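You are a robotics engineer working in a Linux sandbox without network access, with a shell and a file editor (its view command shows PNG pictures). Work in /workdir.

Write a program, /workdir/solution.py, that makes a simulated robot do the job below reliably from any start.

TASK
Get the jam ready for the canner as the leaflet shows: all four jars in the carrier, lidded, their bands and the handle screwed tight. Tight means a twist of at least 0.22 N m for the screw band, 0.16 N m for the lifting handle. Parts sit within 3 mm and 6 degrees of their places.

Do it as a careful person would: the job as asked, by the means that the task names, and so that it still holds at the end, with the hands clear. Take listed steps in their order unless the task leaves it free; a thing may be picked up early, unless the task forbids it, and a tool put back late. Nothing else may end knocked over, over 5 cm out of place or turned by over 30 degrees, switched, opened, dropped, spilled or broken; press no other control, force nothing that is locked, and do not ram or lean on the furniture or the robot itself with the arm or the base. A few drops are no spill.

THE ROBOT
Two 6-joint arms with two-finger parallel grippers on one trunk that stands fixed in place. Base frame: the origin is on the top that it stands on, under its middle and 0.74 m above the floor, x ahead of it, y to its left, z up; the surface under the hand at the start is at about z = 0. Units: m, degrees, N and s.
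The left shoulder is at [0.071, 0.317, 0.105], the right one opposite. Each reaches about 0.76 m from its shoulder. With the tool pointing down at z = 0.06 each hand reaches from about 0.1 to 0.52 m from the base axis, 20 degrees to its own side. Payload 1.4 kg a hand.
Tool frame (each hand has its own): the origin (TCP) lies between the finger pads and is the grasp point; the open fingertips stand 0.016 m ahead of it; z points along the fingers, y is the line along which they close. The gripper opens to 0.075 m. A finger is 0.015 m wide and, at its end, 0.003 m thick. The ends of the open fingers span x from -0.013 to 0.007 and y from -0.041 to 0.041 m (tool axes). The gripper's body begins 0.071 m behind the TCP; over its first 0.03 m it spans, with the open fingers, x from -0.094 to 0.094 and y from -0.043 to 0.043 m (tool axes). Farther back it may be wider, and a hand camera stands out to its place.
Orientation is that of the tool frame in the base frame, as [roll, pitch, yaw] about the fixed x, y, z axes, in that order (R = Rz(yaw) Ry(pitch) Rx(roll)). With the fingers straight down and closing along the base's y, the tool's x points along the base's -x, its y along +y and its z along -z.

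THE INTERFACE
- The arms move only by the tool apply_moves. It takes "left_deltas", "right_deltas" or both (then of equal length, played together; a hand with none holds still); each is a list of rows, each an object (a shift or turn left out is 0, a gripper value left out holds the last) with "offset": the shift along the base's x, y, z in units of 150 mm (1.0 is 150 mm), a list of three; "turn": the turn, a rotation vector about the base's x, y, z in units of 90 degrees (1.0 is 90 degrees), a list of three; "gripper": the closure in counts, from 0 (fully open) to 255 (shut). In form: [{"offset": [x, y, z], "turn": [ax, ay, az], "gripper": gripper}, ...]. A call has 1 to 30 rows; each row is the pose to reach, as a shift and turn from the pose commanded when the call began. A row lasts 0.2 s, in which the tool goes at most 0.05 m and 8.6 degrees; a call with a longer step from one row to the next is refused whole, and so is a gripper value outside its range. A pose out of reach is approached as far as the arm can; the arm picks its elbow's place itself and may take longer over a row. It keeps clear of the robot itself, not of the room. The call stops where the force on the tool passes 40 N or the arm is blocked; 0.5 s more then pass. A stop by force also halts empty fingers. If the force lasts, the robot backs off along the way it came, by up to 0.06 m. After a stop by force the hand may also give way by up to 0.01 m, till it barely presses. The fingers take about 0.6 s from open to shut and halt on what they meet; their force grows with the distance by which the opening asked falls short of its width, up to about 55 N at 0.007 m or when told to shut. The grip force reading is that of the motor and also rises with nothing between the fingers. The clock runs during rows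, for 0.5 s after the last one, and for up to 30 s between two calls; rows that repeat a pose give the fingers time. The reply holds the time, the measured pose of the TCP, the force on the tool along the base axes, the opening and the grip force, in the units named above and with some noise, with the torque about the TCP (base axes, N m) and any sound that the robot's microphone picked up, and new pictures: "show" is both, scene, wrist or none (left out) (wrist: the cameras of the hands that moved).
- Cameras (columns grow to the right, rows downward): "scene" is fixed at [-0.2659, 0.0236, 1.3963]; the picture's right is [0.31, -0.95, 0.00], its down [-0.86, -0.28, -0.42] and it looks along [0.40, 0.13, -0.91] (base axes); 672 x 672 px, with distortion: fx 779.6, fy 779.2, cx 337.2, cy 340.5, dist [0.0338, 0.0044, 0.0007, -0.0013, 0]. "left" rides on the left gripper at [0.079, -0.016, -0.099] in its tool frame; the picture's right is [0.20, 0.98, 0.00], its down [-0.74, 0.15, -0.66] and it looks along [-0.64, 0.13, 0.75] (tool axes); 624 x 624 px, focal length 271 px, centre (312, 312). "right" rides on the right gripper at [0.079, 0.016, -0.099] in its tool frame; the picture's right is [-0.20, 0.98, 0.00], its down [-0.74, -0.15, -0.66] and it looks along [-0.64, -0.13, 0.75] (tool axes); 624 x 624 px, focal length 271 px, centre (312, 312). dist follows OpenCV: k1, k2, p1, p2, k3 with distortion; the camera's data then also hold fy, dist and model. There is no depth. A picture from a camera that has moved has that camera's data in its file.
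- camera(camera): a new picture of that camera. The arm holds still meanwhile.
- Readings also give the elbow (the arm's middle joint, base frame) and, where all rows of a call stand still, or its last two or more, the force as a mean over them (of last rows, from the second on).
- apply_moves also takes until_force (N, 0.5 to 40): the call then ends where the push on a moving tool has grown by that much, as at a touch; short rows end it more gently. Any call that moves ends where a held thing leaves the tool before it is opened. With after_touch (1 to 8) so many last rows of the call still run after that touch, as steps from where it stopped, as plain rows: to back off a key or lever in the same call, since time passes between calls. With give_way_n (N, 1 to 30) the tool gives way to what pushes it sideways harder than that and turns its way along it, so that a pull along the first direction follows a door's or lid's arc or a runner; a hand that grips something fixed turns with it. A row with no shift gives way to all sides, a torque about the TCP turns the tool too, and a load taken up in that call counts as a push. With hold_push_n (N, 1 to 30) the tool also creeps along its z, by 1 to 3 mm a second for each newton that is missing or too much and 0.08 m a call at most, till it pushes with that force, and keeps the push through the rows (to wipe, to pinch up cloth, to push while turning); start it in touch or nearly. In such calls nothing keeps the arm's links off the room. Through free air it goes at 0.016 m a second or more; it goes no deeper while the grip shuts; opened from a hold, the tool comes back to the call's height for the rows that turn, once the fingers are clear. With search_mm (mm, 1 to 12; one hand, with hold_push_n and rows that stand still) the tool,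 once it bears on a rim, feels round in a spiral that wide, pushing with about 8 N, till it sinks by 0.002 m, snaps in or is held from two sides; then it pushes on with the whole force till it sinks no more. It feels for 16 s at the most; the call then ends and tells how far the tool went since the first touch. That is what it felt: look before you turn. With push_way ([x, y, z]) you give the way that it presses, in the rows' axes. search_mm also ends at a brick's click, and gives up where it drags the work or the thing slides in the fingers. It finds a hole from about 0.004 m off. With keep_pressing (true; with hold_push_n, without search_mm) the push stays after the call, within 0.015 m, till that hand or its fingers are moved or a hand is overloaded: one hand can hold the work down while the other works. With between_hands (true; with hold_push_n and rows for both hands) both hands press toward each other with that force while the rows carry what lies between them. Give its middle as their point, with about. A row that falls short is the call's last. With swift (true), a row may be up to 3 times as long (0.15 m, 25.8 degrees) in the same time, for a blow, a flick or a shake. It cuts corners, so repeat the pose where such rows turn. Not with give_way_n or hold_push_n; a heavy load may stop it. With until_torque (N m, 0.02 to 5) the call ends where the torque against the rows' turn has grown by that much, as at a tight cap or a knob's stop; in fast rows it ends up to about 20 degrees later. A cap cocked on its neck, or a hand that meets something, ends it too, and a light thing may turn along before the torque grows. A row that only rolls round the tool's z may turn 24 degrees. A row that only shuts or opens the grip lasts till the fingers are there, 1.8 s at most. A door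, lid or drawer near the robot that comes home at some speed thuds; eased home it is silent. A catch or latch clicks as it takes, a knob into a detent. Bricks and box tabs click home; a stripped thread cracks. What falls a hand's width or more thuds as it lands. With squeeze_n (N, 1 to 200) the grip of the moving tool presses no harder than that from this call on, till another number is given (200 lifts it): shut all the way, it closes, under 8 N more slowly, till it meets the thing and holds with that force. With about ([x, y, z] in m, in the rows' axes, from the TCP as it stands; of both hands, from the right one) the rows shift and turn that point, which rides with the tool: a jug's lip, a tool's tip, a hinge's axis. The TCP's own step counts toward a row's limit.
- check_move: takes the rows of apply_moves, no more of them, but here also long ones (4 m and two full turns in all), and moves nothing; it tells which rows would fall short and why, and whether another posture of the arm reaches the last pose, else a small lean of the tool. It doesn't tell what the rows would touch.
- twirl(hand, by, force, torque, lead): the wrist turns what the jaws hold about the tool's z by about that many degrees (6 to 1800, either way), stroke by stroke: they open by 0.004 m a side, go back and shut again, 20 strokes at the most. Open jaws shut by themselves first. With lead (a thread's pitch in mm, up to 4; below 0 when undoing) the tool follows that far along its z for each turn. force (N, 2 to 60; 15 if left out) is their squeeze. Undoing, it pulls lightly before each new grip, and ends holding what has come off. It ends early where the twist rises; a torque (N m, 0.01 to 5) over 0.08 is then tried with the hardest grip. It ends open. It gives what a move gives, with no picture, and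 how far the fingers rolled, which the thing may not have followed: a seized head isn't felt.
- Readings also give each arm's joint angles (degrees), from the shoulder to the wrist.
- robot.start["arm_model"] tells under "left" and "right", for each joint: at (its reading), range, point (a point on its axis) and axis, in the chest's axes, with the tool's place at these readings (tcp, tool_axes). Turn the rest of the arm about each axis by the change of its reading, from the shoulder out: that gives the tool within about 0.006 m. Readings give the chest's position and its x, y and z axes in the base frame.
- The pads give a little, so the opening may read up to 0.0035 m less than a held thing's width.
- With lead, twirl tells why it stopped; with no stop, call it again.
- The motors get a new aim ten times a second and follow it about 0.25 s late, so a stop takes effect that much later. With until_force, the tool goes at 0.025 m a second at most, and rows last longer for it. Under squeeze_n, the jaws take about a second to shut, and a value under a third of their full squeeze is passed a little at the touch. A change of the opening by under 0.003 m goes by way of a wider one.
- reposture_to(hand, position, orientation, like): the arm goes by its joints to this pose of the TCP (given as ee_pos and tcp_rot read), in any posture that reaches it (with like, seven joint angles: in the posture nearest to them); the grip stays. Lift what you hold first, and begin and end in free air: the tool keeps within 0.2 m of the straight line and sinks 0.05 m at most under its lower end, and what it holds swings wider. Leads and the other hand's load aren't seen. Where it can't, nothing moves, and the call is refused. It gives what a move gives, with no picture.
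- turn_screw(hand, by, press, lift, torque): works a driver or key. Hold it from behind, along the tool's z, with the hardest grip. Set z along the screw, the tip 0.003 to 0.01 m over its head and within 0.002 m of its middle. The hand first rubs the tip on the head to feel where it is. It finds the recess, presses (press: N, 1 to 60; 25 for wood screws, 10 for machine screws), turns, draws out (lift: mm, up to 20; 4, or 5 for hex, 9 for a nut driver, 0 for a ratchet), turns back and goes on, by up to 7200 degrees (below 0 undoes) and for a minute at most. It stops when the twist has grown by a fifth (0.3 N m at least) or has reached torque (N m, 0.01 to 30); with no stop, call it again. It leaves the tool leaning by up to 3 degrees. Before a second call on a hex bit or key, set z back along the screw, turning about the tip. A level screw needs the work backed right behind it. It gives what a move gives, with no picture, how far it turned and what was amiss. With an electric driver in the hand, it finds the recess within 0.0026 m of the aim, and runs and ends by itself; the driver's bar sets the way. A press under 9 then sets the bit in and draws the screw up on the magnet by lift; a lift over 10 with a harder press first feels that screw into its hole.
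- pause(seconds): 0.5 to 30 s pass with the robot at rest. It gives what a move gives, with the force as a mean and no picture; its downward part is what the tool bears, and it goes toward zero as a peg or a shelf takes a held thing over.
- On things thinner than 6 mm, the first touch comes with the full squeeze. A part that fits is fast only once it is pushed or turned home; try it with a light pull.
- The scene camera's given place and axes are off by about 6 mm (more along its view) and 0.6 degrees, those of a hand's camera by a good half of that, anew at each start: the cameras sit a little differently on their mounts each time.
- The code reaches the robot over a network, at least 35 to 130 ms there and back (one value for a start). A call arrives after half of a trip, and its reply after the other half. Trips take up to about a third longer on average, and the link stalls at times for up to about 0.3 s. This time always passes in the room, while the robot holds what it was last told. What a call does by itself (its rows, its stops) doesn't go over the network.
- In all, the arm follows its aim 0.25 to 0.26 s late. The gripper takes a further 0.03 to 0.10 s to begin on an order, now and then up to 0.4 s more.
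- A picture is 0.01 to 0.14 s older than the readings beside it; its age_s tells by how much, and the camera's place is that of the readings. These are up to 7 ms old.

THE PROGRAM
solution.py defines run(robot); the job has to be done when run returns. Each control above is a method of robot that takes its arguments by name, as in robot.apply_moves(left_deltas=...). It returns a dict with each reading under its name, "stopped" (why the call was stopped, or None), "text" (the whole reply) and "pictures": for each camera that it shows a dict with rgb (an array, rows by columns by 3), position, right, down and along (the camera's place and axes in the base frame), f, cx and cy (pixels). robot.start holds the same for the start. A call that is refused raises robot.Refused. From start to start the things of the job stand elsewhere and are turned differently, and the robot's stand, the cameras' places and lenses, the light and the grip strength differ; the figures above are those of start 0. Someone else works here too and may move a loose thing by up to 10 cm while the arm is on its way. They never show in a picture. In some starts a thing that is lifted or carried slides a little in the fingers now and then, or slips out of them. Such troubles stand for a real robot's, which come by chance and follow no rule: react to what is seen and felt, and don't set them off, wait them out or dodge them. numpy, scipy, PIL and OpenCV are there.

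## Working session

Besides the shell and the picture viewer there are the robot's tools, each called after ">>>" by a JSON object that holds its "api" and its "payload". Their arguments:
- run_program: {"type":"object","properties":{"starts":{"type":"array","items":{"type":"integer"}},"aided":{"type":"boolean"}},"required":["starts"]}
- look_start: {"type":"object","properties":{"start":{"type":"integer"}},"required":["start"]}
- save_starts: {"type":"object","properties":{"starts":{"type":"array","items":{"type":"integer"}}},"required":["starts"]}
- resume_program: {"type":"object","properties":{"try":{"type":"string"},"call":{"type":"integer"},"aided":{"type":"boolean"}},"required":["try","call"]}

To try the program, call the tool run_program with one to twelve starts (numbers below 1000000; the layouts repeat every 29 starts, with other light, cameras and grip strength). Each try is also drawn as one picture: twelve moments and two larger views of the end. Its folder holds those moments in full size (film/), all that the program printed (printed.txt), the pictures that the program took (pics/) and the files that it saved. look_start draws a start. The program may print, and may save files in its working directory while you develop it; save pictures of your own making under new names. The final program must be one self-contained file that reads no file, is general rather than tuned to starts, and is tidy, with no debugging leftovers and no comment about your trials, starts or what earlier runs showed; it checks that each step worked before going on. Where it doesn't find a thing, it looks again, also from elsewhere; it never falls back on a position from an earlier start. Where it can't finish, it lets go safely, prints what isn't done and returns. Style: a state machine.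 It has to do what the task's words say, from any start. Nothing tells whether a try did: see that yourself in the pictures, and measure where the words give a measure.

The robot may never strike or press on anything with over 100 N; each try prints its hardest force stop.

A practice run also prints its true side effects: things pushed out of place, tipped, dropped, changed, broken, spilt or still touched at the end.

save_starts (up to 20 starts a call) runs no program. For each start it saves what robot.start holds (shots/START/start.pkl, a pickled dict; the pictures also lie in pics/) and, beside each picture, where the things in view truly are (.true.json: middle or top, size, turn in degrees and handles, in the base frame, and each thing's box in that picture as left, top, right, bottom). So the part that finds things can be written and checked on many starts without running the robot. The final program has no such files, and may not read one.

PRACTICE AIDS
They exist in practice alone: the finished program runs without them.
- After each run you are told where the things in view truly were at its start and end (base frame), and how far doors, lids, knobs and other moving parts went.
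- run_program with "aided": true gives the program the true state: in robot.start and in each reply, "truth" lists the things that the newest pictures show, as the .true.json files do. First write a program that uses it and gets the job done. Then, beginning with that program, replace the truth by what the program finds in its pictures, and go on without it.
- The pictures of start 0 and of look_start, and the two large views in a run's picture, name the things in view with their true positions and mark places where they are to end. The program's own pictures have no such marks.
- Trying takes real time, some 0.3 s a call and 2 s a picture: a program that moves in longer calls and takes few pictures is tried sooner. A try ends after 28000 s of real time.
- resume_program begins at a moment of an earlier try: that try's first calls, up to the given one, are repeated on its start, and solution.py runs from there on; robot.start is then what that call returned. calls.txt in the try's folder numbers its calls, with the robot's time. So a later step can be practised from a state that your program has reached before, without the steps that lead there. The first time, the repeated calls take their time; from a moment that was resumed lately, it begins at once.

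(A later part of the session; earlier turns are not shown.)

>>> {"api": "run_program", "payload": {"starts": [147,148,151,153,155,157,159,160,163,165,170,172], "aided": true}}

```text
start 147: the program ran to its end; ended at 631 s after 156 calls; force stops 0; side effects: none; picture: runs/038_start147/film.png
truly, at the start (base frame, m): jar carrier middle [0.387, 0.202, 0.013], turned -93.0 degrees; jam jar middle [0.171, 0.24, 0.035], turned -83.0 degrees; jar lid middle [0.24, -0.074, 0.008], turned 85.0 degrees; jam jar middle [0.205, 0.419, 0.035], turned 110.0 degrees; jar lid middle [0.228, -0.307, 0.008], turned -157.0 degrees; jam jar middle [0.31, 0.426, 0.035], turned -21.0 degrees; jar lid middle [0.453, -0.074, 0.008], turned 14.0 degrees; jam jar middle [0.22, 0.592, 0.035], turned 156.0 degrees; jar lid middle [0.458, 0.004, 0.008], turned 11.0 degrees; screw band middle [0.334, -0.124, 0.011], turned 158.0 degrees; screw band middle [0.299, -0.253, 0.011], turned -90.0 degrees; screw band middle [0.243, 0.008, 0.011], turned -69.0 degrees; screw band middle [0.379, -0.288, 0.011], turned 154.0 degrees; lifting handle middle [0.569, 0.393, 0.062], turned 81.0 degrees; handle holder middle [0.323, 0.59, 0.014], turned -90.0 degrees; leaflet middle [0.694, 0.129, 0.133], turned -95.0 degrees
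truly, at the end (base frame, m): jar carrier middle [0.387, 0.202, 0.013], turned -93.0 degrees; jam jar middle [0.171, 0.24, 0.035], turned -83.0 degrees; jar lid middle [0.24, -0.074, 0.008], turned 85.0 degrees; jam jar middle [0.141, -0.05, 0.035], turned 74.0 degrees; jar lid middle [0.228, -0.307, 0.008], turned -157.0 degrees; jam jar middle [0.313, 0.424, 0.035], turned -21.0 degrees; jar lid middle [0.453, -0.074, 0.008], turned 14.0 degrees; jam jar middle [0.22, 0.592, 0.035], turned 156.0 degrees; jar lid middle [0.458, 0.004, 0.008], turned 11.0 degrees; screw band middle [0.334, -0.124, 0.011], turned 158.0 degrees; screw band middle [0.299, -0.253, 0.011], turned -90.0 degrees; screw band middle [0.243, 0.008, 0.011], turned -69.0 degrees; screw band middle [0.379, -0.288, 0.011], turned 154.0 degrees; lifting handle middle [0.109, 0.6, 0.062], turned 45.0 degrees; handle holder middle [0.323, 0.59, 0.014], turned -90.0 degrees
carry: dropped
carry: dropped
Not done: 1 handle(s) not in place

start 148: the program ran to its end; ended at 490 s after 127 calls; force stops 0; side effects: none; picture: runs/038_start148/film.png
truly, at the start (base frame, m): jar carrier middle [0.343, 0.228, 0.013], turned -124.0 degrees; jam jar middle [0.423, 0.47, 0.035], turned 161.0 degrees; jar lid middle [0.12, -0.125, 0.008], turned 52.0 degrees; jam jar middle [0.226, 0.584, 0.035], turned 34.0 degrees; jar lid middle [0.113, 0.076, 0.008], turned -53.0 degrees; jam jar middle [0.268, 0.422, 0.035], turned 94.0 degrees; jar lid middle [0.361, 0.042, 0.008], turned -176.0 degrees; jam jar middle [0.322, 0.503, 0.035], turned 112.0 degrees; jar lid middle [0.236, -0.052, 0.008], turned 55.0 degrees; screw band middle [0.294, -0.177, 0.011], turned -55.0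 degrees; screw band middle [0.473, -0.165, 0.011], turned -180.0 degrees; screw band middle [0.439, -0.043, 0.011], turned -92.0 degrees; screw band middle [0.19, -0.343, 0.011], turned -152.0 degrees; lifting handle middle [0.119, 0.4, 0.062], turned -31.0 degrees; handle holder middle [0.323, 0.59, 0.014], turned -90.0 degrees; leaflet middle [0.683, 0.121, 0.133], turned -93.0 degrees
truly, at the end (base frame, m): jar carrier middle [0.343, 0.228, 0.013], turned -124.0 degrees; jam jar middle [0.423, 0.471, 0.035], turned 161.0 degrees; jar lid middle [0.12, -0.125, 0.008], turned 52.0 degrees; jam jar middle [0.226, 0.584, 0.035], turned 34.0 degrees; jar lid middle [0.113, 0.076, 0.008], turned -53.0 degrees; jam jar middle [0.189, 0.015, 0.035], turned 151.0 degrees; jar lid middle [0.361, 0.042, 0.008], turned -176.0 degrees; jam jar middle [0.322, 0.503, 0.035], turned 112.0 degrees; jar lid middle [0.236, -0.052, 0.008], turned 55.0 degrees; screw band middle [0.294, -0.177, 0.011], turned -55.0 degrees; screw band middle [0.473, -0.165, 0.011], turned -180.0 degrees; screw band middle [0.439, -0.043, 0.011], turned -92.0 degrees; screw band middle [0.19, -0.343, 0.011], turned -152.0 degrees; lifting handle middle [0.34, 0.453, 0.012], turned -126.0 degrees; handle holder middle [0.323, 0.59, 0.014], turned -90.0 degrees
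carry: dropped
carry: dropped
No handle is in sight and within reach.
No handle is in sight and within reach.
No handle is in sight and within reach.
Not done: 1 handle(s) not in place

start 151: the program ran to its end; ended at 593 s after 155 calls; force stops 0; side effects: none; picture: runs/038_start151/film.png
truly, at the start (base frame, m): jar carrier middle [0.331, 0.244, 0.013], turned 95.0 degrees; jam jar middle [0.138, 0.406, 0.035], turned 163.0 degrees; jar lid middle [0.191, -0.232, 0.008], turned -37.0 degrees; jam jar middle [0.487, 0.432, 0.035], turned -85.0 degrees; jar lid middle [0.169, 0.081, 0.008], turned -9.0 degrees; jam jar middle [0.457, 0.571, 0.035], turned -51.0 degrees; jar lid middle [0.405, -0.111, 0.008], turned -139.0 degrees; jam jar middle [0.284, 0.424, 0.035], turned -96.0 degrees; jar lid middle [0.255, -0.152, 0.008], turned -130.0 degrees; screw band middle [0.454, -0.209, 0.011], turned -60.0 degrees; screw band middle [0.246, -0.003, 0.011], turned 39.0 degrees; screw band middle [0.394, 0.055, 0.011], turned 125.0 degrees; screw band middle [0.16, -0.124, 0.011], turned 121.0 degrees; lifting handle middle [0.119, 0.496, 0.062], turned 105.0 degrees; handle holder middle [0.323, 0.59, 0.014], turned -90.0 degrees
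truly, at the end (base frame, m): jar carrier middle [0.331, 0.244, 0.013], turned 95.0 degrees; jam jar middle [0.138, 0.406, 0.035], turned 163.0 degrees; jar lid middle [0.191, -0.232, 0.008], turned -37.0 degrees; jam jar middle [0.487, 0.432, 0.035], turned -85.0 degrees; jar lid middle [0.169, 0.081, 0.008], turned -9.0 degrees; jam jar middle [0.457, 0.571, 0.035], turned -51.0 degrees; jar lid middle [0.405, -0.111, 0.008], turned -139.0 degrees; jar lid middle [0.255, -0.152, 0.008], turned -130.0 degrees; screw band middle [0.454, -0.209, 0.011], turned -60.0 degrees; screw band middle [0.246, -0.003, 0.011], turned 39.0 degrees; screw band middle [0.394, 0.055, 0.011], turned 125.0 degrees; screw band middle [0.16, -0.124, 0.011], turned 121.0 degrees; lifting handle middle [0.235, 0.702, 0.012], turned -96.0 degrees; handle holder middle [0.323, 0.59, 0.014], turned -90.0 degrees
carry: dropped
carry: dropped
No handle is in sight and within reach.
No handle is in sight and within reach.
carry: no clear route for the left arm
No handle is in sight and within reach.
Not done: 1 handle(s) not in place

start 153: the program ran to its end; ended at 570 s after 157 calls; force stops 0; side effects: none; picture: runs/038_start153/film.png
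truly, at the start (base frame, m): jar carrier middle [0.396, 0.284, 0.013], turned -167.0 degrees; jam jar middle [0.273, 0.508, 0.035], turned -118.0 degrees; jar lid middle [0.173, 0.145, 0.008], turned -178.0 degrees; jam jar middle [0.218, 0.723, 0.035], turned -34.0 degrees; jar lid middle [0.337, -0.223, 0.008], turned -73.0 degrees; jam jar middle [0.172, 0.509, 0.035], turned -99.0 degrees; jar lid middle [0.154, 0.009, 0.008], turned -47.0 degrees; jam jar middle [0.519, 0.62, 0.035], turned -71.0 degrees; jar lid middle [0.486, 0.094, 0.008], turned 67.0 degrees; screw band middle [0.292, -0.13, 0.011], turned -27.0 degrees; screw band middle [0.45, 0.007, 0.011], turned -116.0 degrees; screw band middle [0.365, -0.001, 0.011], turned 32.0 degrees; screw band middle [0.174, -0.085, 0.011], turned 132.0 degrees; lifting handle middle [0.396, 0.444, 0.062], turned 74.0 degrees; leaflet middle [0.678, 0.28, 0.133], turned -98.0 degrees; handle holder middle [0.323, 0.69, 0.014], turned -90.0 degrees
truly, at the end (base frame, m): jar carrier middle [0.396, 0.284, 0.013], turned -167.0 degrees; jam jar middle [0.247, 0.058, 0.035], turned 67.0 degrees; jar lid middle [0.173, 0.145, 0.008], turned -178.0 degrees; jam jar middle [0.218, 0.723, 0.035], turned -34.0 degrees; jar lid middle [0.337, -0.223, 0.008], turned -73.0 degrees; jam jar middle [0.172, 0.509, 0.035], turned -99.0 degrees; jar lid middle [0.154, 0.009, 0.008], turned -47.0 degrees; jam jar middle [0.519, 0.62, 0.035], turned -71.0 degrees; jar lid middle [0.486, 0.094, 0.008], turned 67.0 degrees; screw band middle [0.292, -0.13, 0.011], turned -27.0 degrees; screw band middle [0.45, 0.007, 0.011], turned -116.0 degrees; screw band middle [0.365, -0.001, 0.011], turned 32.0 degrees; screw band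 middle [0.174, -0.085, 0.011], turned 132.0 degrees; lifting handle middle [0.259, 0.575, 0.062], turned -153.0 degrees; handle holder middle [0.323, 0.69, 0.014], turned -90.0 degrees
carry: dropped
carry: the right arm was stopped: stopped in row 9 (right hand): the held thing left the tool; the commanded pose is now the measured one
carry: dropped
carry: the left arm was stopped: stopped in row 22 (left hand): the held thing left the tool; the commanded pose is now the measured one
Not done: 1 handle(s) not in place

start 155: the program ran to its end; ended at 464 s after 128 calls; force stops 0; side effects: none; picture: runs/038_start155/film.png
truly, at the start (base frame, m): jar carrier middle [0.387, 0.204, 0.013], turned -94.0 degrees; jam jar middle [0.218, 0.233, 0.035], turned 56.0 degrees; jar lid middle [0.386, -0.086, 0.008], turned -146.0 degrees; jam jar middle [0.214, 0.438, 0.035], turned -127.0 degrees; jar lid middle [0.156, 0.096, 0.008], turned 102.0 degrees; jam jar middle [0.466, 0.523, 0.035], turned 120.0 degrees; jar lid middle [0.137, -0.143, 0.008], turned 113.0 degrees; jam jar middle [0.459, 0.414, 0.035], turned -119.0 degrees; jar lid middle [0.47, -0.018, 0.008], turned -53.0 degrees; screw band middle [0.184, 0.001, 0.011], turned 165.0 degrees; screw band middle [0.411, -0.259, 0.011], turned -67.0 degrees; screw band middle [0.298, 0.039, 0.011], turned 112.0 degrees; screw band middle [0.23, -0.119, 0.011], turned -71.0 degrees; lifting handle middle [0.298, 0.356, 0.062], turned -136.0 degrees; handle holder middle [0.323, 0.59, 0.014], turned -90.0 degrees; leaflet middle [0.674, 0.112, 0.133], turned -92.0 degrees
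truly, at the end (base frame, m): jar carrier middle [0.387, 0.204, 0.013], turned -94.0 degrees; jam jar middle [0.248, 0.108, 0.035], turned -103.0 degrees; jar lid middle [0.386, -0.086, 0.008], turned -146.0 degrees; jar lid middle [0.156, 0.096, 0.008], turned 102.0 degrees; jam jar middle [0.466, 0.523, 0.035], turned 120.0 degrees; jar lid middle [0.137, -0.143, 0.008], turned 113.0 degrees; jam jar middle [0.459, 0.414, 0.035], turned -119.0 degrees; jar lid middle [0.47, -0.018, 0.008], turned -53.0 degrees; screw band middle [0.184, 0.001, 0.011], turned 165.0 degrees; screw band middle [0.411, -0.259, 0.011], turned -67.0 degrees; screw band middle [0.298, 0.039, 0.011], turned 112.0 degrees; screw band middle [0.23, -0.119, 0.011], turned -71.0 degrees; lifting handle middle [0.1, 0.023, 0.062], turned 36.0 degrees; handle holder middle [0.323, 0.59, 0.014], turned -90.0 degrees
carry: dropped
carry: dropped
Not done: 1 handle(s) not in place

start 157: the program ran to its end; ended at 445 s after 106 calls; force stops 0; side effects: none; picture: runs/038_start157/film.png
truly, at the start (base frame, m): jar carrier middle [0.364, 0.301, 0.013], turned -105.0 degrees; jam jar middle [0.492, 0.562, 0.035], turned -157.0 degrees; jar lid middle [0.277, -0.137, 0.008], turned 125.0 degrees; jam jar middle [0.155, 0.493, 0.035], turned -50.0 degrees; jar lid middle [0.535, -0.111, 0.008], turned 70.0 degrees; jam jar middle [0.32, 0.484, 0.035], turned -133.0 degrees; jar lid middle [0.407, 0.095, 0.008], turned 141.0 degrees; jam jar middle [0.085, 0.581, 0.035], turned 72.0 degrees; jar lid middle [0.288, -0.011, 0.008], turned 147.0 degrees; screw band middle [0.151, -0.029, 0.011], turned -91.0 degrees; screw band middle [0.458, -0.019, 0.011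], turned -116.0 degrees; screw band middle [0.35, -0.092, 0.011], turned -179.0 degrees; screw band middle [0.218, 0.111, 0.011], turned 42.0 degrees; lifting handle middle [0.272, 0.802, 0.062], turned 107.0 degrees; leaflet middle [0.689, 0.344, 0.133], turned -87.0 degrees; handle holder middle [0.323, 0.69, 0.014], turned -90.0 degrees
truly, at the end (base frame, m): jar carrier middle [0.364, 0.301, 0.013], turned -105.0 degrees; jam jar middle [0.492, 0.562, 0.035], turned -157.0 degrees; jar lid middle [0.277, -0.137, 0.008], turned 125.0 degrees; jam jar middle [0.155, 0.493, 0.035], turned -50.0 degrees; jar lid middle [0.535, -0.111, 0.008], turned 70.0 degrees; jam jar middle [0.257, 0.668, 0.027], turned -164.0 degrees; jar lid middle [0.407, 0.095, 0.008], turned 141.0 degrees; jam jar middle [0.081, 0.572, 0.035], turned 70.0 degrees; jar lid middle [0.288, -0.011, 0.008], turned 147.0 degrees; screw band middle [0.151, -0.029, 0.011], turned -91.0 degrees; screw band middle [0.458, -0.019, 0.011], turned -116.0 degrees; screw band middle [0.35, -0.092, 0.011], turned -179.0 degrees; screw band middle [0.218, 0.111, 0.011], turned 42.0 degrees; lifting handle middle [0.177, 0.688, 0.012], turned -165.0 degrees; handle holder middle [0.323, 0.69, 0.014], turned -90.0 degrees
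carry: dropped
carry: dropped
No handle is in sight and within reach.
No handle is in sight and within reach.
No handle is in sight and within reach.
Not done: 1 handle(s) not in place

start 159: the program ran to its end; ended at 544 s after 145 calls; force stops 0; side effects: none; picture: runs/038_start159/film.png
truly, at the start (base frame, m): jar carrier middle [0.386, 0.19, 0.013], turned 178.0 degrees; jam jar middle [0.448, 0.466, 0.035], turned -2.0 degrees; jar lid middle [0.127, -0.028, 0.008], turned -6.0 degrees; jam jar middle [0.434, 0.616, 0.035], turned 172.0 degrees; jar lid middle [0.169, 0.127, 0.008], turned -168.0 degrees; jam jar middle [0.109, 0.485, 0.035], turned 129.0 degrees; jar lid middle [0.158, 0.205, 0.008], turned -13.0 degrees; jam jar middle [0.475, 0.358, 0.035], turned -9.0 degrees; jar lid middle [0.454, -0.147, 0.008], turned 117.0 degrees; screw band middle [0.35, -0.265, 0.011], turned 180.0 degrees; screw band middle [0.311, 0.012, 0.011], turned -52.0 degrees; screw band middle [0.421, 0.016, 0.011], turned -15.0 degrees; screw band middle [0.245, -0.185, 0.011], turned -140.0 degrees; lifting handle middle [0.205, 0.386, 0.062], turned 19.0 degrees; leaflet middle [0.668, 0.269, 0.133], turned -88.0 degrees; handle holder middle [0.323, 0.59, 0.014], turned -90.0 degrees
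truly, at the end (base frame, m): jar carrier middle [0.386, 0.19, 0.013], turned 178.0 degrees; jam jar middle [0.448, 0.466, 0.035], turned -2.0 degrees; jar lid middle [0.127, -0.028, 0.008], turned -6.0 degrees; jam jar middle [0.434, 0.616, 0.035], turned 172.0 degrees; jar lid middle [0.169, 0.127, 0.008], turned -168.0 degrees; jam jar middle [0.109, 0.485, 0.035], turned 129.0 degrees; jam jar middle [0.343, 0.381, 0.035], turned 65.0 degrees; jar lid middle [0.454, -0.147, 0.008], turned 117.0 degrees; screw band middle [0.35, -0.265, 0.011], turned 180.0 degrees; screw band middle [0.311, 0.012, 0.011], turned -52.0 degrees; screw band middle [0.421, 0.016, 0.011], turned -15.0 degrees; screw band middle [0.245, -0.185, 0.011], turned -140.0 degrees; lifting handle middle [0.105, 0.648, 0.062], turned 18.0 degrees; handle holder middle [0.323, 0.59, 0.014], turned -90.0 degrees
carry: dropped
carry: dropped
Not done: 1 handle(s) not in place

start 160: the program ran to its end; ended at 477 s after 118 calls; force stops 0; side effects: none; picture: runs/038_start160/film.png
truly, at the start (base frame, m): jar carrier middle [0.372, 0.212, 0.013], turned -106.0 degrees; jam jar middle [0.484, 0.539, 0.035], turned -128.0 degrees; jar lid middle [0.223, -0.183, 0.008], turned 36.0 degrees; jam jar middle [0.191, 0.598, 0.035], turned 130.0 degrees; jar lid middle [0.194, 0.008, 0.008], turned -125.0 degrees; jam jar middle [0.181, 0.433, 0.035], turned -2.0 degrees; jar lid middle [0.108, -0.001, 0.008], turned -169.0 degrees; jam jar middle [0.362, 0.451, 0.035], turned -83.0 degrees; jar lid middle [0.329, -0.087, 0.008], turned -95.0 degrees; screw band middle [0.402, 0.007, 0.011], turned 47.0 degrees; screw band middle [0.498, -0.266, 0.011], turned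 138.0 degrees; screw band middle [0.328, -0.21, 0.011], turned -160.0 degrees; screw band middle [0.536, -0.093, 0.011], turned -10.0 degrees; lifting handle middle [0.329, 0.699, 0.062], turned 27.0 degrees; leaflet middle [0.684, 0.29, 0.133], turned -87.0 degrees; handle holder middle [0.323, 0.59, 0.014], turned -90.0 degrees
truly, at the end (base frame, m): jar carrier middle [0.372, 0.212, 0.013], turned -106.0 degrees; jam jar middle [0.484, 0.539, 0.035], turned -128.0 degrees; jar lid middle [0.223, -0.183, 0.008], turned 36.0 degrees; jam jar middle [0.191, 0.598, 0.035], turned 130.0 degrees; jar lid middle [0.194, 0.008, 0.008], turned -125.0 degrees; jam jar middle [0.186, 0.428, 0.035], turned -2.0 degrees; jar lid middle [0.108, -0.001, 0.008], turned -169.0 degrees; jam jar middle [0.27, 0.061, 0.027], turned -127.0 degrees; jar lid middle [0.329, -0.087, 0.008], turned -95.0 degrees; screw band middle [0.402, 0.007, 0.011], turned 47.0 degrees; screw band middle [0.498, -0.266, 0.011], turned 138.0 degrees; screw band middle [0.328, -0.21, 0.011], turned -160.0 degrees; screw band middle [0.536, -0.093, 0.011], turned -10.0 degrees; lifting handle middle [0.321, 0.473, 0.062], turned 176.0 degrees; handle holder middle [0.323, 0.59, 0.014], turned -90.0 degrees
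carry: dropped
carry: dropped
Not done: 1 handle(s) not in place

start 163: the program ran to its end; ended at 555 s after 162 calls; force stops 0; side effects: none; picture: runs/038_start163/film.png
truly, at the start (base frame, m): jar carrier middle [0.38, 0.19, 0.013], turned -167.0 degrees; jam jar middle [0.224, 0.499, 0.035], turned 54.0 degrees; jar lid middle [0.347, -0.208, 0.008], turned -1.0 degrees; jam jar middle [0.435, 0.412, 0.035], turned 132.0 degrees; jar lid middle [0.132, -0.19, 0.008], turned -146.0 degrees; jam jar middle [0.196, 0.29, 0.035], turned 153.0 degrees; jar lid middle [0.27, 0.004, 0.008], turned -149.0 degrees; jam jar middle [0.3, 0.385, 0.035], turned -104.0 degrees; jar lid middle [0.438, -0.038, 0.008], turned 66.0 degrees; screw band middle [0.359, -0.078, 0.011], turned 87.0 degrees; screw band middle [0.309, -0.286, 0.011], turned -105.0 degrees; screw band middle [0.116, 0.107, 0.011], turned -43.0 degrees; screw band middle [0.176, -0.073, 0.011], turned -139.0 degrees; lifting handle middle [0.221, 0.692, 0.062], turned 48.0 degrees; leaflet middle [0.672, 0.148, 0.133], turned -80.0 degrees; handle holder middle [0.323, 0.59, 0.014], turned -90.0 degrees
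truly, at the end (base frame, m): jar carrier middle [0.38, 0.19, 0.013], turned -167.0 degrees; jam jar middle [0.346, 0.134, 0.04], turned 73.0 degrees; jar lid middle [0.347, -0.208, 0.008], turned -1.0 degrees; jam jar middle [0.34, 0.368, 0.035], turned 165.0 degrees; jar lid middle [0.132, -0.19, 0.008], turned -146.0 degrees; jam jar middle [0.414, 0.246, 0.04], turned 159.0 degrees; jar lid middle [0.27, 0.004, 0.008], turned -149.0 degrees; jam jar middle [0.436, 0.155, 0.04], turned -143.0 degrees; jar lid middle [0.438, -0.038, 0.008], turned 66.0 degrees; screw band middle [0.359, -0.078, 0.011], turned 87.0 degrees; screw band middle [0.309, -0.286, 0.011], turned -105.0 degrees; screw band middle [0.116, 0.107, 0.011], turned -43.0 degrees; screw band middle [0.176, -0.073, 0.011], turned -139.0 degrees; lifting handle middle [0.089, 0.604, 0.012], turned 34.0 degrees; handle holder middle [0.323, 0.59, 0.014], turned -90.0 degrees
carry: dropped
carry: dropped
Not done: 1 handle(s) not in place

start 165: the program ran to its end; ended at 491 s after 137 calls; force stops 0; side effects: none; picture: runs/038_start165/film.png
truly, at the start (base frame, m): jar carrier middle [0.286, 0.195, 0.013], turned 2.0 degrees; jam jar middle [0.457, 0.222, 0.035], turned 67.0 degrees; jar lid middle [0.437, -0.179, 0.008], turned -124.0 degrees; jam jar middle [0.283, 0.38, 0.035], turned 91.0 degrees; jar lid middle [0.168, -0.317, 0.008], turned -83.0 degrees; jam jar middle [0.462, 0.055, 0.035], turned -58.0 degrees; jar lid middle [0.208, -0.034, 0.008], turned 176.0 degrees; jam jar middle [0.376, 0.381, 0.035], turned 90.0 degrees; jar lid middle [0.123, -0.134, 0.008], turned 105.0 degrees; screw band middle [0.262, -0.16, 0.011], turned 131.0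 degrees; screw band middle [0.451, -0.352, 0.011], turned -55.0 degrees; screw band middle [0.395, -0.073, 0.011], turned 164.0 degrees; screw band middle [0.354, -0.262, 0.011], turned 127.0 degrees; lifting handle middle [0.227, 0.467, 0.062], turned 152.0 degrees; handle holder middle [0.323, 0.49, 0.014], turned -90.0 degrees; leaflet middle [0.658, 0.208, 0.133], turned -81.0 degrees
truly, at the end (base frame, m): jar carrier middle [0.286, 0.195, 0.013], turned 2.0 degrees; jam jar middle [0.185, 0.048, 0.035], turned -123.0 degrees; jar lid middle [0.437, -0.179, 0.008], turned -124.0 degrees; jam jar middle [0.283, 0.38, 0.035], turned 91.0 degrees; jar lid middle [0.168, -0.317, 0.008], turned -83.0 degrees; jam jar middle [0.462, 0.055, 0.035], turned -58.0 degrees; jar lid middle [0.208, -0.034, 0.008], turned 176.0 degrees; jam jar middle [0.376, 0.381, 0.035], turned 90.0 degrees; jar lid middle [0.123, -0.134, 0.008], turned 105.0 degrees; screw band middle [0.262, -0.16, 0.011], turned 131.0 degrees; screw band middle [0.451, -0.352, 0.011], turned -55.0 degrees; screw band middle [0.395, -0.073, 0.011], turned 164.0 degrees; screw band middle [0.354, -0.262, 0.011], turned 127.0 degrees; lifting handle middle [0.104, 0.033, 0.062], turned -63.0 degrees; handle holder middle [0.323, 0.49, 0.014], turned -90.0 degrees
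carry: dropped
carry: dropped
Not done: 1 handle(s) not in place

start 170: the program ran to its end; ended at 580 s after 146 calls; force stops 0; side effects: none; picture: runs/038_start170/film.png
truly, at the start (base frame, m): jar carrier middle [0.399, 0.243, 0.013], turned -173.0 degrees; jam jar middle [0.156, 0.374, 0.035], turned 15.0 degrees; jar lid middle [0.303, -0.153, 0.008], turned -13.0 degrees; jam jar middle [0.209, 0.202, 0.035], turned 39.0 degrees; jar lid middle [0.133, -0.072, 0.008], turned -113.0 degrees; jam jar middle [0.234, 0.64, 0.035], turned 23.0 degrees; jar lid middle [0.336, 0.032, 0.008], turned 106.0 degrees; jam jar middle [0.321, 0.456, 0.035], turned -4.0 degrees; jar lid middle [0.305, -0.061, 0.008], turned -169.0 degrees; screw band middle [0.26, 0.008, 0.011], turned 0.0 degrees; screw band middle [0.158, -0.254, 0.011], turned -48.0 degrees; screw band middle [0.454, -0.015, 0.011], turned -89.0 degrees; screw band middle [0.334, -0.343, 0.011], turned 26.0 degrees; lifting handle middle [0.444, 0.554, 0.062], turned -130.0 degrees; handle holder middle [0.323, 0.59, 0.014], turned -90.0 degrees; leaflet middle [0.696, 0.144, 0.133], turned -85.0 degrees
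truly, at the end (base frame, m): jar carrier middle [0.399, 0.243, 0.013], turned -173.0 degrees; jam jar middle [0.156, 0.374, 0.035], turned 15.0 degrees; jar lid middle [0.303, -0.153, 0.008], turned -13.0 degrees; jam jar middle [0.24, 0.288, 0.035], turned 39.0 degrees; jar lid middle [0.133, -0.072, 0.008], turned -113.0 degrees; jam jar middle [0.234, 0.64, 0.035], turned 23.0 degrees; jar lid middle [0.336, 0.032, 0.008], turned 106.0 degrees; jam jar middle [0.101, 0.584, 0.035], turned 124.0 degrees; jar lid middle [0.305, -0.061, 0.008], turned -169.0 degrees; screw band middle [0.26, 0.008, 0.011], turned 0.0 degrees; screw band middle [0.158, -0.254, 0.011], turned -48.0 degrees; screw band middle [0.454, -0.015, 0.011], turned -89.0 degrees; screw band middle [0.334, -0.343, 0.011], turned 26.0 degrees; lifting handle middle [0.111, 0.426, 0.012], turned -120.0 degrees; handle holder middle [0.323, 0.59, 0.014], turned -91.0 degrees
carry: dropped
approach: the jar isn't where it was
carry: dropped
No handle is in sight and within reach.
No handle is in sight and within reach.
No handle is in sight and within reach.
Not done: 1 handle(s) not in place

start 172: the program ran to its end; ended at 547 s after 143 calls; force stops 0; side effects: none; picture: runs/038_start172/film.png
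truly, at the start (base frame, m): jar carrier middle [0.294, 0.09, 0.013], turned -98.0 degrees; jam jar middle [0.45, 0.458, 0.035], turned -77.0 degrees; jar lid middle [0.283, -0.247, 0.008], turned -45.0 degrees; jam jar middle [0.396, 0.338, 0.035], turned 40.0 degrees; jar lid middle [0.376, -0.328, 0.008], turned -171.0 degrees; jam jar middle [0.269, 0.368, 0.035], turned 47.0 degrees; jar lid middle [0.288, -0.354, 0.008], turned 6.0 degrees; jam jar middle [0.201, 0.487, 0.035], turned -71.0 degrees; jar lid middle [0.347, -0.088, 0.008], turned -91.0 degrees; screw band middle [0.142, -0.107, 0.011], turned -123.0 degrees; screw band middle [0.427, -0.098, 0.011], turned -156.0 degrees; screw band middle [0.374, -0.217, 0.011], turned -19.0 degrees; screw band middle [0.504, -0.275, 0.011], turned -173.0 degrees; lifting handle middle [0.419, 0.248, 0.062], turned -64.0 degrees; handle holder middle [0.323, 0.49, 0.014], turned -90.0 degrees; leaflet middle [0.622, 0.011, 0.133], turned -103.0 degrees
truly, at the end (base frame, m): jar carrier middle [0.294, 0.09, 0.013], turned -98.0 degrees; jam jar middle [0.45, 0.458, 0.035], turned -77.0 degrees; jar lid middle [0.283, -0.247, 0.008], turned -45.0 degrees; jam jar middle [0.396, 0.338, 0.035], turned 40.0 degrees; jar lid middle [0.376, -0.328, 0.008], turned -171.0 degrees; jam jar middle [0.312, 0.381, 0.035], turned 88.0 degrees; jar lid middle [0.288, -0.354, 0.008], turned 6.0 degrees; jam jar middle [0.201, 0.487, 0.035], turned -71.0 degrees; jar lid middle [0.347, -0.088, 0.008], turned -91.0 degrees; screw band middle [0.142, -0.107, 0.011], turned -123.0 degrees; screw band middle [0.427, -0.098, 0.011], turned -156.0 degrees; screw band middle [0.374, -0.217, 0.011], turned -19.0 degrees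; screw band middle [0.504, -0.275, 0.011], turned -173.0 degrees; lifting handle middle [0.198, 0.587, 0.062], turned -99.0 degrees; handle holder middle [0.323, 0.49, 0.014], turned -90.0 degrees
carry: dropped
carry: dropped
Not done: 1 handle(s) not in place
```

```bash
cd /workdir/runs; for d in 038_*; do echo "== $d"; grep -E "FALLEN|TRUE \[\(|RESULT|!!|tip |===" $d/out.txt | sed 's/array//g; s/ stroke.*cost/ cost/' | cut -c1-150 | awk '/dropped/{s=1} s' | uniq | head -34; done
```

```text
== 038_start147
!! carry: dropped
   TRUE [('jam jar', ([111., 563.,  27.]), 90, -166.0)]
   FALLEN jar [111.2 553.3] 286 0.0
   TRUE [('jam jar', ([111., 563.,  27.]), 90, -166.0)]
[77 311s] choose === jar left lean -45 from [111.2 553.3] r258 roll 387 to None [136. -52.] r360 roll 100 cost 8.4
   tip 0.0 pick lean 45.0
   RESULT jar True
[92 359s] choose === handle left lean 15 from [173.4  58.3] r267 roll 40 to 0 [385.6 202.1] r340 roll 14 cost 0.5
   tip 0.0 pick lean 14.999999999999998
[95 373s] choose === handle left lean 29 from [565.1 392. ] r513 roll 10 to 0 [385.7 202.1] r340 roll 13 cost 1.3
   tip 0.0 pick lean 29.000000000000004
!! carry: dropped
   FALLEN handle [174.2 416.5] 286 0.0
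   TRUE [('lifting handle', ([163., 464.,  12.]), 85, 3.0)]
[110 415s] choose === handle left lean 60 from [174.2 416.5] r163 roll 240 to None [104. 604.] r307 roll -50 cost 6.1
   tip 0.0 pick lean -24.999999999999996
   RESULT handle True
!! Not done: 1 handle(s) not in place
== 038_start148
!! carry: dropped
   TRUE [('jam jar', ([ 87., 551.,  27.]), 90, 153.0)]
   FALLEN jar [ 74.5 540.5] 243 0.0
   TRUE [('jam jar', ([ 87., 551.,  27.]), 90, 153.0)]
[78 314s] choose === jar left lean -45 from [ 74.5 540.5] r241 roll 337 to None [184.  12.] r314 roll 100 cost 9.6
   tip 0.0 pick lean 45.0
   RESULT jar True
[99 371s] choose === handle left lean 22 from [114.4 396.7] r111 roll 20 to 0 [339.9 227.7] r289 roll -19 cost 0.3
   tip 0.0 pick lean 22.0
!! carry: dropped
   FALLEN handle [381.7 432.7] 336 0.0
   TRUE [('lifting handle', ([340., 453.,  12.]), 85, -126.0)]
!! No handle is in sight and within reach.
   FALLEN handle [379.5 435. ] 337 0.0
   TRUE [('lifting handle', ([340., 453.,  12.]), 85, -126.0)]
!! No handle is in sight and within reach.
   FALLEN handle [379.5 435. ] 337 0.0
   TRUE [('lifting handle', ([340., 453.,  12.]), 85, -126.0)]
!! No handle is in sight and within reach.
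!! Not done: 1 handle(s) not in place
== 038_start151
!! carry: dropped
   TRUE [('jam jar', ([374., 496.,  27.]), 90, -110.0)]
   FALLEN jar [377.5 505. ] 160 0.0
   TRUE [('jam jar', ([374., 496.,  27.]), 90, -110.0)]
[75 301s] choose === jar left lean -45 from [377.5 505. ] r378 roll 307 to None [104. 588.] r291 roll 100 cost 8.4
   tip 0.0 pick lean 45.0
   RESULT jar True
[91 350s] choose === handle left lean 22 from [132.4 503.3] r216 roll 40 to 0 [338.7 246.9] r284 roll 15 cost -0.5
   tip 0.0 pick lean 22.0
!! carry: dropped
   FALLEN handle [272.  434.5] 251 0.0
   TRUE [('lifting handle', ([274., 477.,  12.]), 85, -16.0)]
[105 391s] choose === handle left lean -80 from [272.  434.5] r251 roll 398 to None [200. 716.] r439 roll -80 cost 41.4
   tip -85.0 pick lean 4.999999999999995
   FALLEN handle [201.5 716. ] 172 0.0
   TRUE [('lifting handle', ([232., 703.,  12.]), 85, -95.0)]
!! No handle is in sight and within reach.
   FALLEN handle [198.8 716. ] 174 0.0
   TRUE [('lifting handle', ([232., 703.,  12.]), 85, -95.0)]
!! No handle is in sight and within reach.
   FALLEN handle [197. 719.] 171 0.0
   TRUE [('lifting handle', ([232., 703.,  12.]), 85, -95.0)]
[132 516s] choose === handle left lean -40 from [197. 719.] r441 roll 279 to None [312. 444.] r290 roll -120 cost 8.5
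   tip 0.0 pick lean 45.0
!! carry: no clear route for the left arm
   FALLEN handle [202.5 717.5] 171 0.0
   TRUE [('lifting handle', ([235., 702.,  12.]), 85, -96.0)]
!! No handle is in sight and within reach.
!! Not done: 1 handle(s) not in place
== 038_start153
!! carry: dropped
   TRUE [('jam jar', ([225.,  19.,  27.]), 90, 137.0)]
   FALLEN jar [220.5  14. ] 228 0.0
   TRUE [('jam jar', ([225.,  19.,  27.]), 90, 137.0)]
[87 341s] choose === jar right lean -45 from [220.5  14. ] r353 roll 345 to None [ 440. -292.] r380 roll 100 cost 8.4
   tip 0.0 pick lean 45.0
!! carry: the right arm was stopped: stopped in row 9 (right hand): the held thing left the tool; the commanded pose is now the measured one
   RESULT jar True
[102 382s] choose === handle left lean 15 from [396.6 445. ] r367 roll -50 to 0 [397.7 284.5] r338 roll 16 cost -1.0
   tip 0.0 pick lean 14.999999999999998
!! carry: dropped
   FALLEN handle [263.7 571.5] 107 0.0
   TRUE [('lifting handle', ([277., 523.,  12.]), 85, -162.0)]
[120 434s] choose === handle left lean 70 from [263.7 571.5] r339 roll 54 to None [344. 108.] r343 roll 0 cost 6.4
   tip 0.0 pick lean -14.999999999999996
!! carry: the left arm was stopped: stopped in row 22 (left hand): the held thing left the tool; the commanded pose is now the measured one
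   FALLEN handle [440.3 456.3] 38 0.0
   TRUE [('lifting handle', ([401., 425.,  12.]), 85, 129.0)]
[134 480s] choose === handle left lean 85 from [440.3 456.3] r411 roll 15 to None [264. 572.] r340 roll 40 cost 8.1
   tip 0.0 pick lean 0.0
   RESULT handle True
!! Not done: 1 handle(s) not in place
== 038_start155
!! carry: dropped
   FALLEN jar [142.  552.7] 181 0.0
   TRUE [('jam jar', ([154., 552.,  27.]), 90, 91.0)]
[62 248s] choose === jar left lean 55 from [142.  552.7] r266 roll 109 to None [248. 108.] r269 roll 70 cost 6.8
   tip 0.0 pick lean -35.0
   RESULT jar True
[89 345s] choose === handle left lean 22 from [296.1 354.2] r242 roll 40 to 0 [387.2 204.2] r341 roll 12 cost 0.7
   tip 0.0 pick lean 22.0
!! carry: dropped
   FALLEN handle [187.2 630.7] 96 0.0
   TRUE [('lifting handle', ([192., 582.,  12.]), 85, -164.0)]
[105 393s] choose === handle left lean 80 from [187.2 630.7] r354 roll 27 to None [104.  28.] r276 roll -40 cost 8.9
   tip 0.0 pick lean -4.999999999999995
   RESULT handle True
!! Not done: 1 handle(s) not in place
== 038_start157
!! carry: dropped
   TRUE [('jam jar', ([223., 658.,  27.]), 90, -166.0)]
   RESULT jar True
[52 190s] choose === handle left lean 35 from [275.3 805.9] r550 roll 0 to 0 [366.2 305.7] r306 roll -17 cost 3.8
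   tip 0.0 pick lean 35.0
!! carry: dropped
   TRUE [('jam jar', ([257., 668.,  27.]), 90, -164.0), ('lifting handle', ([177., 688.,  12.]), 85, -165.0)]
   FALLEN handle [196.7 648. ] 288 0.0
   TRUE [('jam jar', ([257., 668.,  27.]), 90, -164.0), ('lifting handle', ([177., 688.,  12.]), 85, -165.0)]
!! No handle is in sight and within reach.
   FALLEN handle [198.3 647.2] 288 0.0
   TRUE [('jam jar', ([257., 668.,  27.]), 90, -164.0), ('lifting handle', ([177., 688.,  12.]), 85, -165.0)]
!! No handle is in sight and within reach.
   FALLEN handle [197.5 648.7] 288 0.0
   TRUE [('jam jar', ([257., 668.,  27.]), 90, -164.0), ('lifting handle', ([177., 688.,  12.]), 85, -165.0)]
!! No handle is in sight and within reach.
!! Not done: 1 handle(s) not in place
== 038_start159
!! carry: dropped
   TRUE [('jam jar', ([214., 561.,  27.]), 90, 8.0)]
   FALLEN jar [216.3 553.7] 280 0.0
   TRUE [('jam jar', ([214., 561.,  27.]), 90, 8.0)]
[77 304s] choose === jar left lean -45 from [216.3 553.7] r298 roll 401 to None [344. 380.] r295 roll 100 cost 7.2
   tip 0.0 pick lean 45.0
   RESULT jar True
[93 350s] choose === handle left lean 22 from [206.2 386.6] r170 roll 10 to 0 [387.7 190.8] r345 roll 17 cost -0.2
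   tip 0.0 pick lean 22.0
!! carry: dropped
   FALLEN handle [292.1 455. ] 316 0.0
   TRUE [('lifting handle', ([254., 488.,  12.]), 85, -122.0)]
[108 391s] choose === handle left lean 90 from [292.1 455. ] r279 roll 282 to None [104. 652.] r355 roll -40 cost 10.6
   tip 0.0 pick lean 4.999999999999995
   RESULT handle True
!! Not done: 1 handle(s) not in place
== 038_start160
!! carry: dropped
   TRUE [('jam jar', ([270.,  61.,  27.]), 90, -127.0)]
   RESULT jar True
[50 187s] choose === handle left lean 29 from [333.4 698.9] r484 roll 30 to 0 [374.6 212.5] r327 roll -1 cost 0.9
   tip 0.0 pick lean 29.000000000000004
!! carry: dropped
   TRUE [('jam jar', ([270.,  61.,  27.]), 90, -127.0), ('lifting handle', ([ 93., 534.,  12.]), 85, 47.0)]
   FALLEN handle [130.3 503.7] 313 0.0
   TRUE [('jam jar', ([270.,  61.,  27.]), 90, -127.0), ('lifting handle', ([ 93., 534.,  12.]), 85, 47.0)]
[95 374s] choose === handle left lean 90 from [130.3 503.7] r215 roll 242 to None [328. 476.] r321 roll 40 cost 14.2
   tip 0.0 pick lean 4.999999999999995
   TRUE [('jam jar', ([270.,  61.,  27.]), 90, -127.0)]
   RESULT handle True
!! Not done: 1 handle(s) not in place
== 038_start163
!! carry: dropped
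   TRUE [('jam jar', ([155., 500.,  27.]), 90, -162.0)]
   FALLEN jar [159.3 492.2] 291 0.0
   TRUE [('jam jar', ([155., 500.,  27.]), 90, -162.0)]
[78 319s] choose === jar left lean 22 from [301.8 384.7] r256 roll 50 to 3 [438.8 155.1] r406 roll 50 cost -1.5
   tip 0.0 pick lean 22.0
   FALLEN jar [158.5 493.7] 290 0.0
   TRUE [('jam jar', ([155., 500.,  27.]), 90, -162.0)]
[96 369s] choose === jar left lean 8 from [197.8 288.6] r138 roll 40 to 0 [416.9 245.8] r361 roll 50 cost -1.9
   tip 0.0 pick lean 8.0
   FALLEN jar [159.2 495.2] 289 0.0
   TRUE [('jam jar', ([155., 500.,  27.]), 90, -162.0)]
[111 412s] choose === jar left lean 8 from [225.7 498.4] r258 roll -50 to 2 [348.1 133.2] r333 roll 50 cost -0.2
   tip 0.0 pick lean 8.0
   FALLEN jar [158.2 491.5] 287 0.0
   TRUE [('jam jar', ([155., 500.,  27.]), 90, -162.0)]
[127 461s] choose === jar left lean -45 from [158.2 491.5] r215 roll 405 to None [344. 364.] r291 roll 100 cost 7.6
   tip 0.0 pick lean 45.0
   RESULT jar True
[143 507s] choose === handle left lean 22 from [221.7 692. ] r424 roll 30 to 0 [382.6 189.5] r341 roll 33 cost 0.2
   tip 0.0 pick lean 22.0
!! carry: dropped
   TRUE [('lifting handle', ([ 89., 604.,  12.]), 85, 34.0)]
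   RESULT handle True
!! Not done: 1 handle(s) not in place
== 038_start165
!! carry: dropped
   TRUE [('jam jar', ([187., 559.,  27.]), 90, 89.0)]
   FALLEN jar [198. 572.] 275 0.0
   TRUE [('jam jar', ([187., 559.,  27.]), 90, 89.0)]
[80 310s] choose === jar left lean -100 from [198. 572.] r305 roll 392 to None [104. 652.] r355 roll 80 cost 43.3
   tip -90.0 pick lean -10.000000000000002
   FALLEN jar [171.7 555.3] 178 0.0
   TRUE [('jam jar', ([187., 559.,  27.]), 90, 89.0)]
[83 322s] choose === jar left lean 55 from [171.7 555.3] r279 roll 112 to None [184.  44.] r284 roll 40 cost 6.7
   tip 0.0 pick lean -35.0
   RESULT jar True
[101 381s] choose === handle left lean 22 from [222.3 465.3] r232 roll 50 to 0 [283.7 194.1] r248 roll 27 cost -0.7
   tip 0.0 pick lean 22.0
!! carry: dropped
   FALLEN handle [147.9 628.2] 98 0.0
   TRUE [('lifting handle', ([159., 579.,  12.]), 85, -174.0)]
[115 422s] choose === handle left lean 80 from [147.9 628.2] r340 roll 23 to None [104.  28.] r276 roll -40 cost 7.8
   tip 0.0 pick lean -4.999999999999995
   RESULT handle True
!! Not done: 1 handle(s) not in place
== 038_start170
!! carry: dropped
   TRUE [('jam jar', ([292., 134.,  27.]), 90, -28.0)]
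   FALLEN jar [290.  126.5] 254 0.0
   TRUE [('jam jar', ([292., 134.,  27.]), 90, -28.0)]
[86 345s] choose === jar right lean -50 from [290.  126.5] r485 roll 372 to None [ 344. -244.] r289 roll 100 cost 9.4
   tip 0.0 pick lean 40.0
!! approach: the jar isn't where it was
   TRUE [('jam jar', ([292., 134.,  27.]), 90, -28.0)]
   FALLEN jar [298.5 143.5] 63 0.0
   TRUE [('jam jar', ([292., 134.,  27.]), 90, -28.0)]
[105 428s] choose === jar left lean -50 from [298.5 143.5] r285 roll 276 to None [104. 588.] r291 roll -100 cost 8.5
   tip 0.0 pick lean 40.0
   RESULT jar True
[119 468s] choose === handle left lean 22 from [445.9 555.2] r463 roll -20 to 0 [400.5 244.5] r345 roll 16 cost 0.0
   tip 0.0 pick lean 22.0
!! carry: dropped
   FALLEN handle [ 65.5 442.5] 163 0.0
   TRUE [('lifting handle', ([111., 426.,  12.]), 85, -120.0)]
!! No handle is in sight and within reach.
   FALLEN handle [ 65.5 444.7] 162 0.0
   TRUE [('lifting handle', ([111., 426.,  12.]), 85, -120.0)]
!! No handle is in sight and within reach.
   FALLEN handle [ 64.5 444. ] 161 0.0
   TRUE [('lifting handle', ([111., 426.,  12.]), 85, -120.0)]
!! No handle is in sight and within reach.
!! Not done: 1 handle(s) not in place
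== 038_start172
!! carry: dropped
   TRUE [('jam jar', ([ 94., 558.,  27.]), 90, -106.0)]
   FALLEN jar [ 84.5 561.5] 166 0.0
   TRUE [('jam jar', ([ 94., 558.,  27.]), 90, -106.0)]
[88 361s] choose === jar left lean 55 from [ 84.5 561.5] r263 roll 81 to None [312. 380.] r264 roll 50 cost 6.8
   tip 0.0 pick lean -35.0
   RESULT jar True
[108 430s] choose === handle left lean 15 from [419.  246.9] r363 roll 40 to 0 [295.   89.5] r315 roll 34 cost -0.9
   tip 0.0 pick lean 14.999999999999998
!! carry: dropped
   FALLEN handle [369.7 235.2] 317 0.0
   TRUE [('lifting handle', ([333., 270.,  12.]), 85, -135.0)]
[122 470s] choose === handle left lean 75 from [369.7 235.2] r316 roll 329 to None [200. 588.] r320 roll -50 cost 6.5
   tip 0.0 pick lean -10.000000000000002
   RESULT handle True
!! Not done: 1 handle(s) not in place
```

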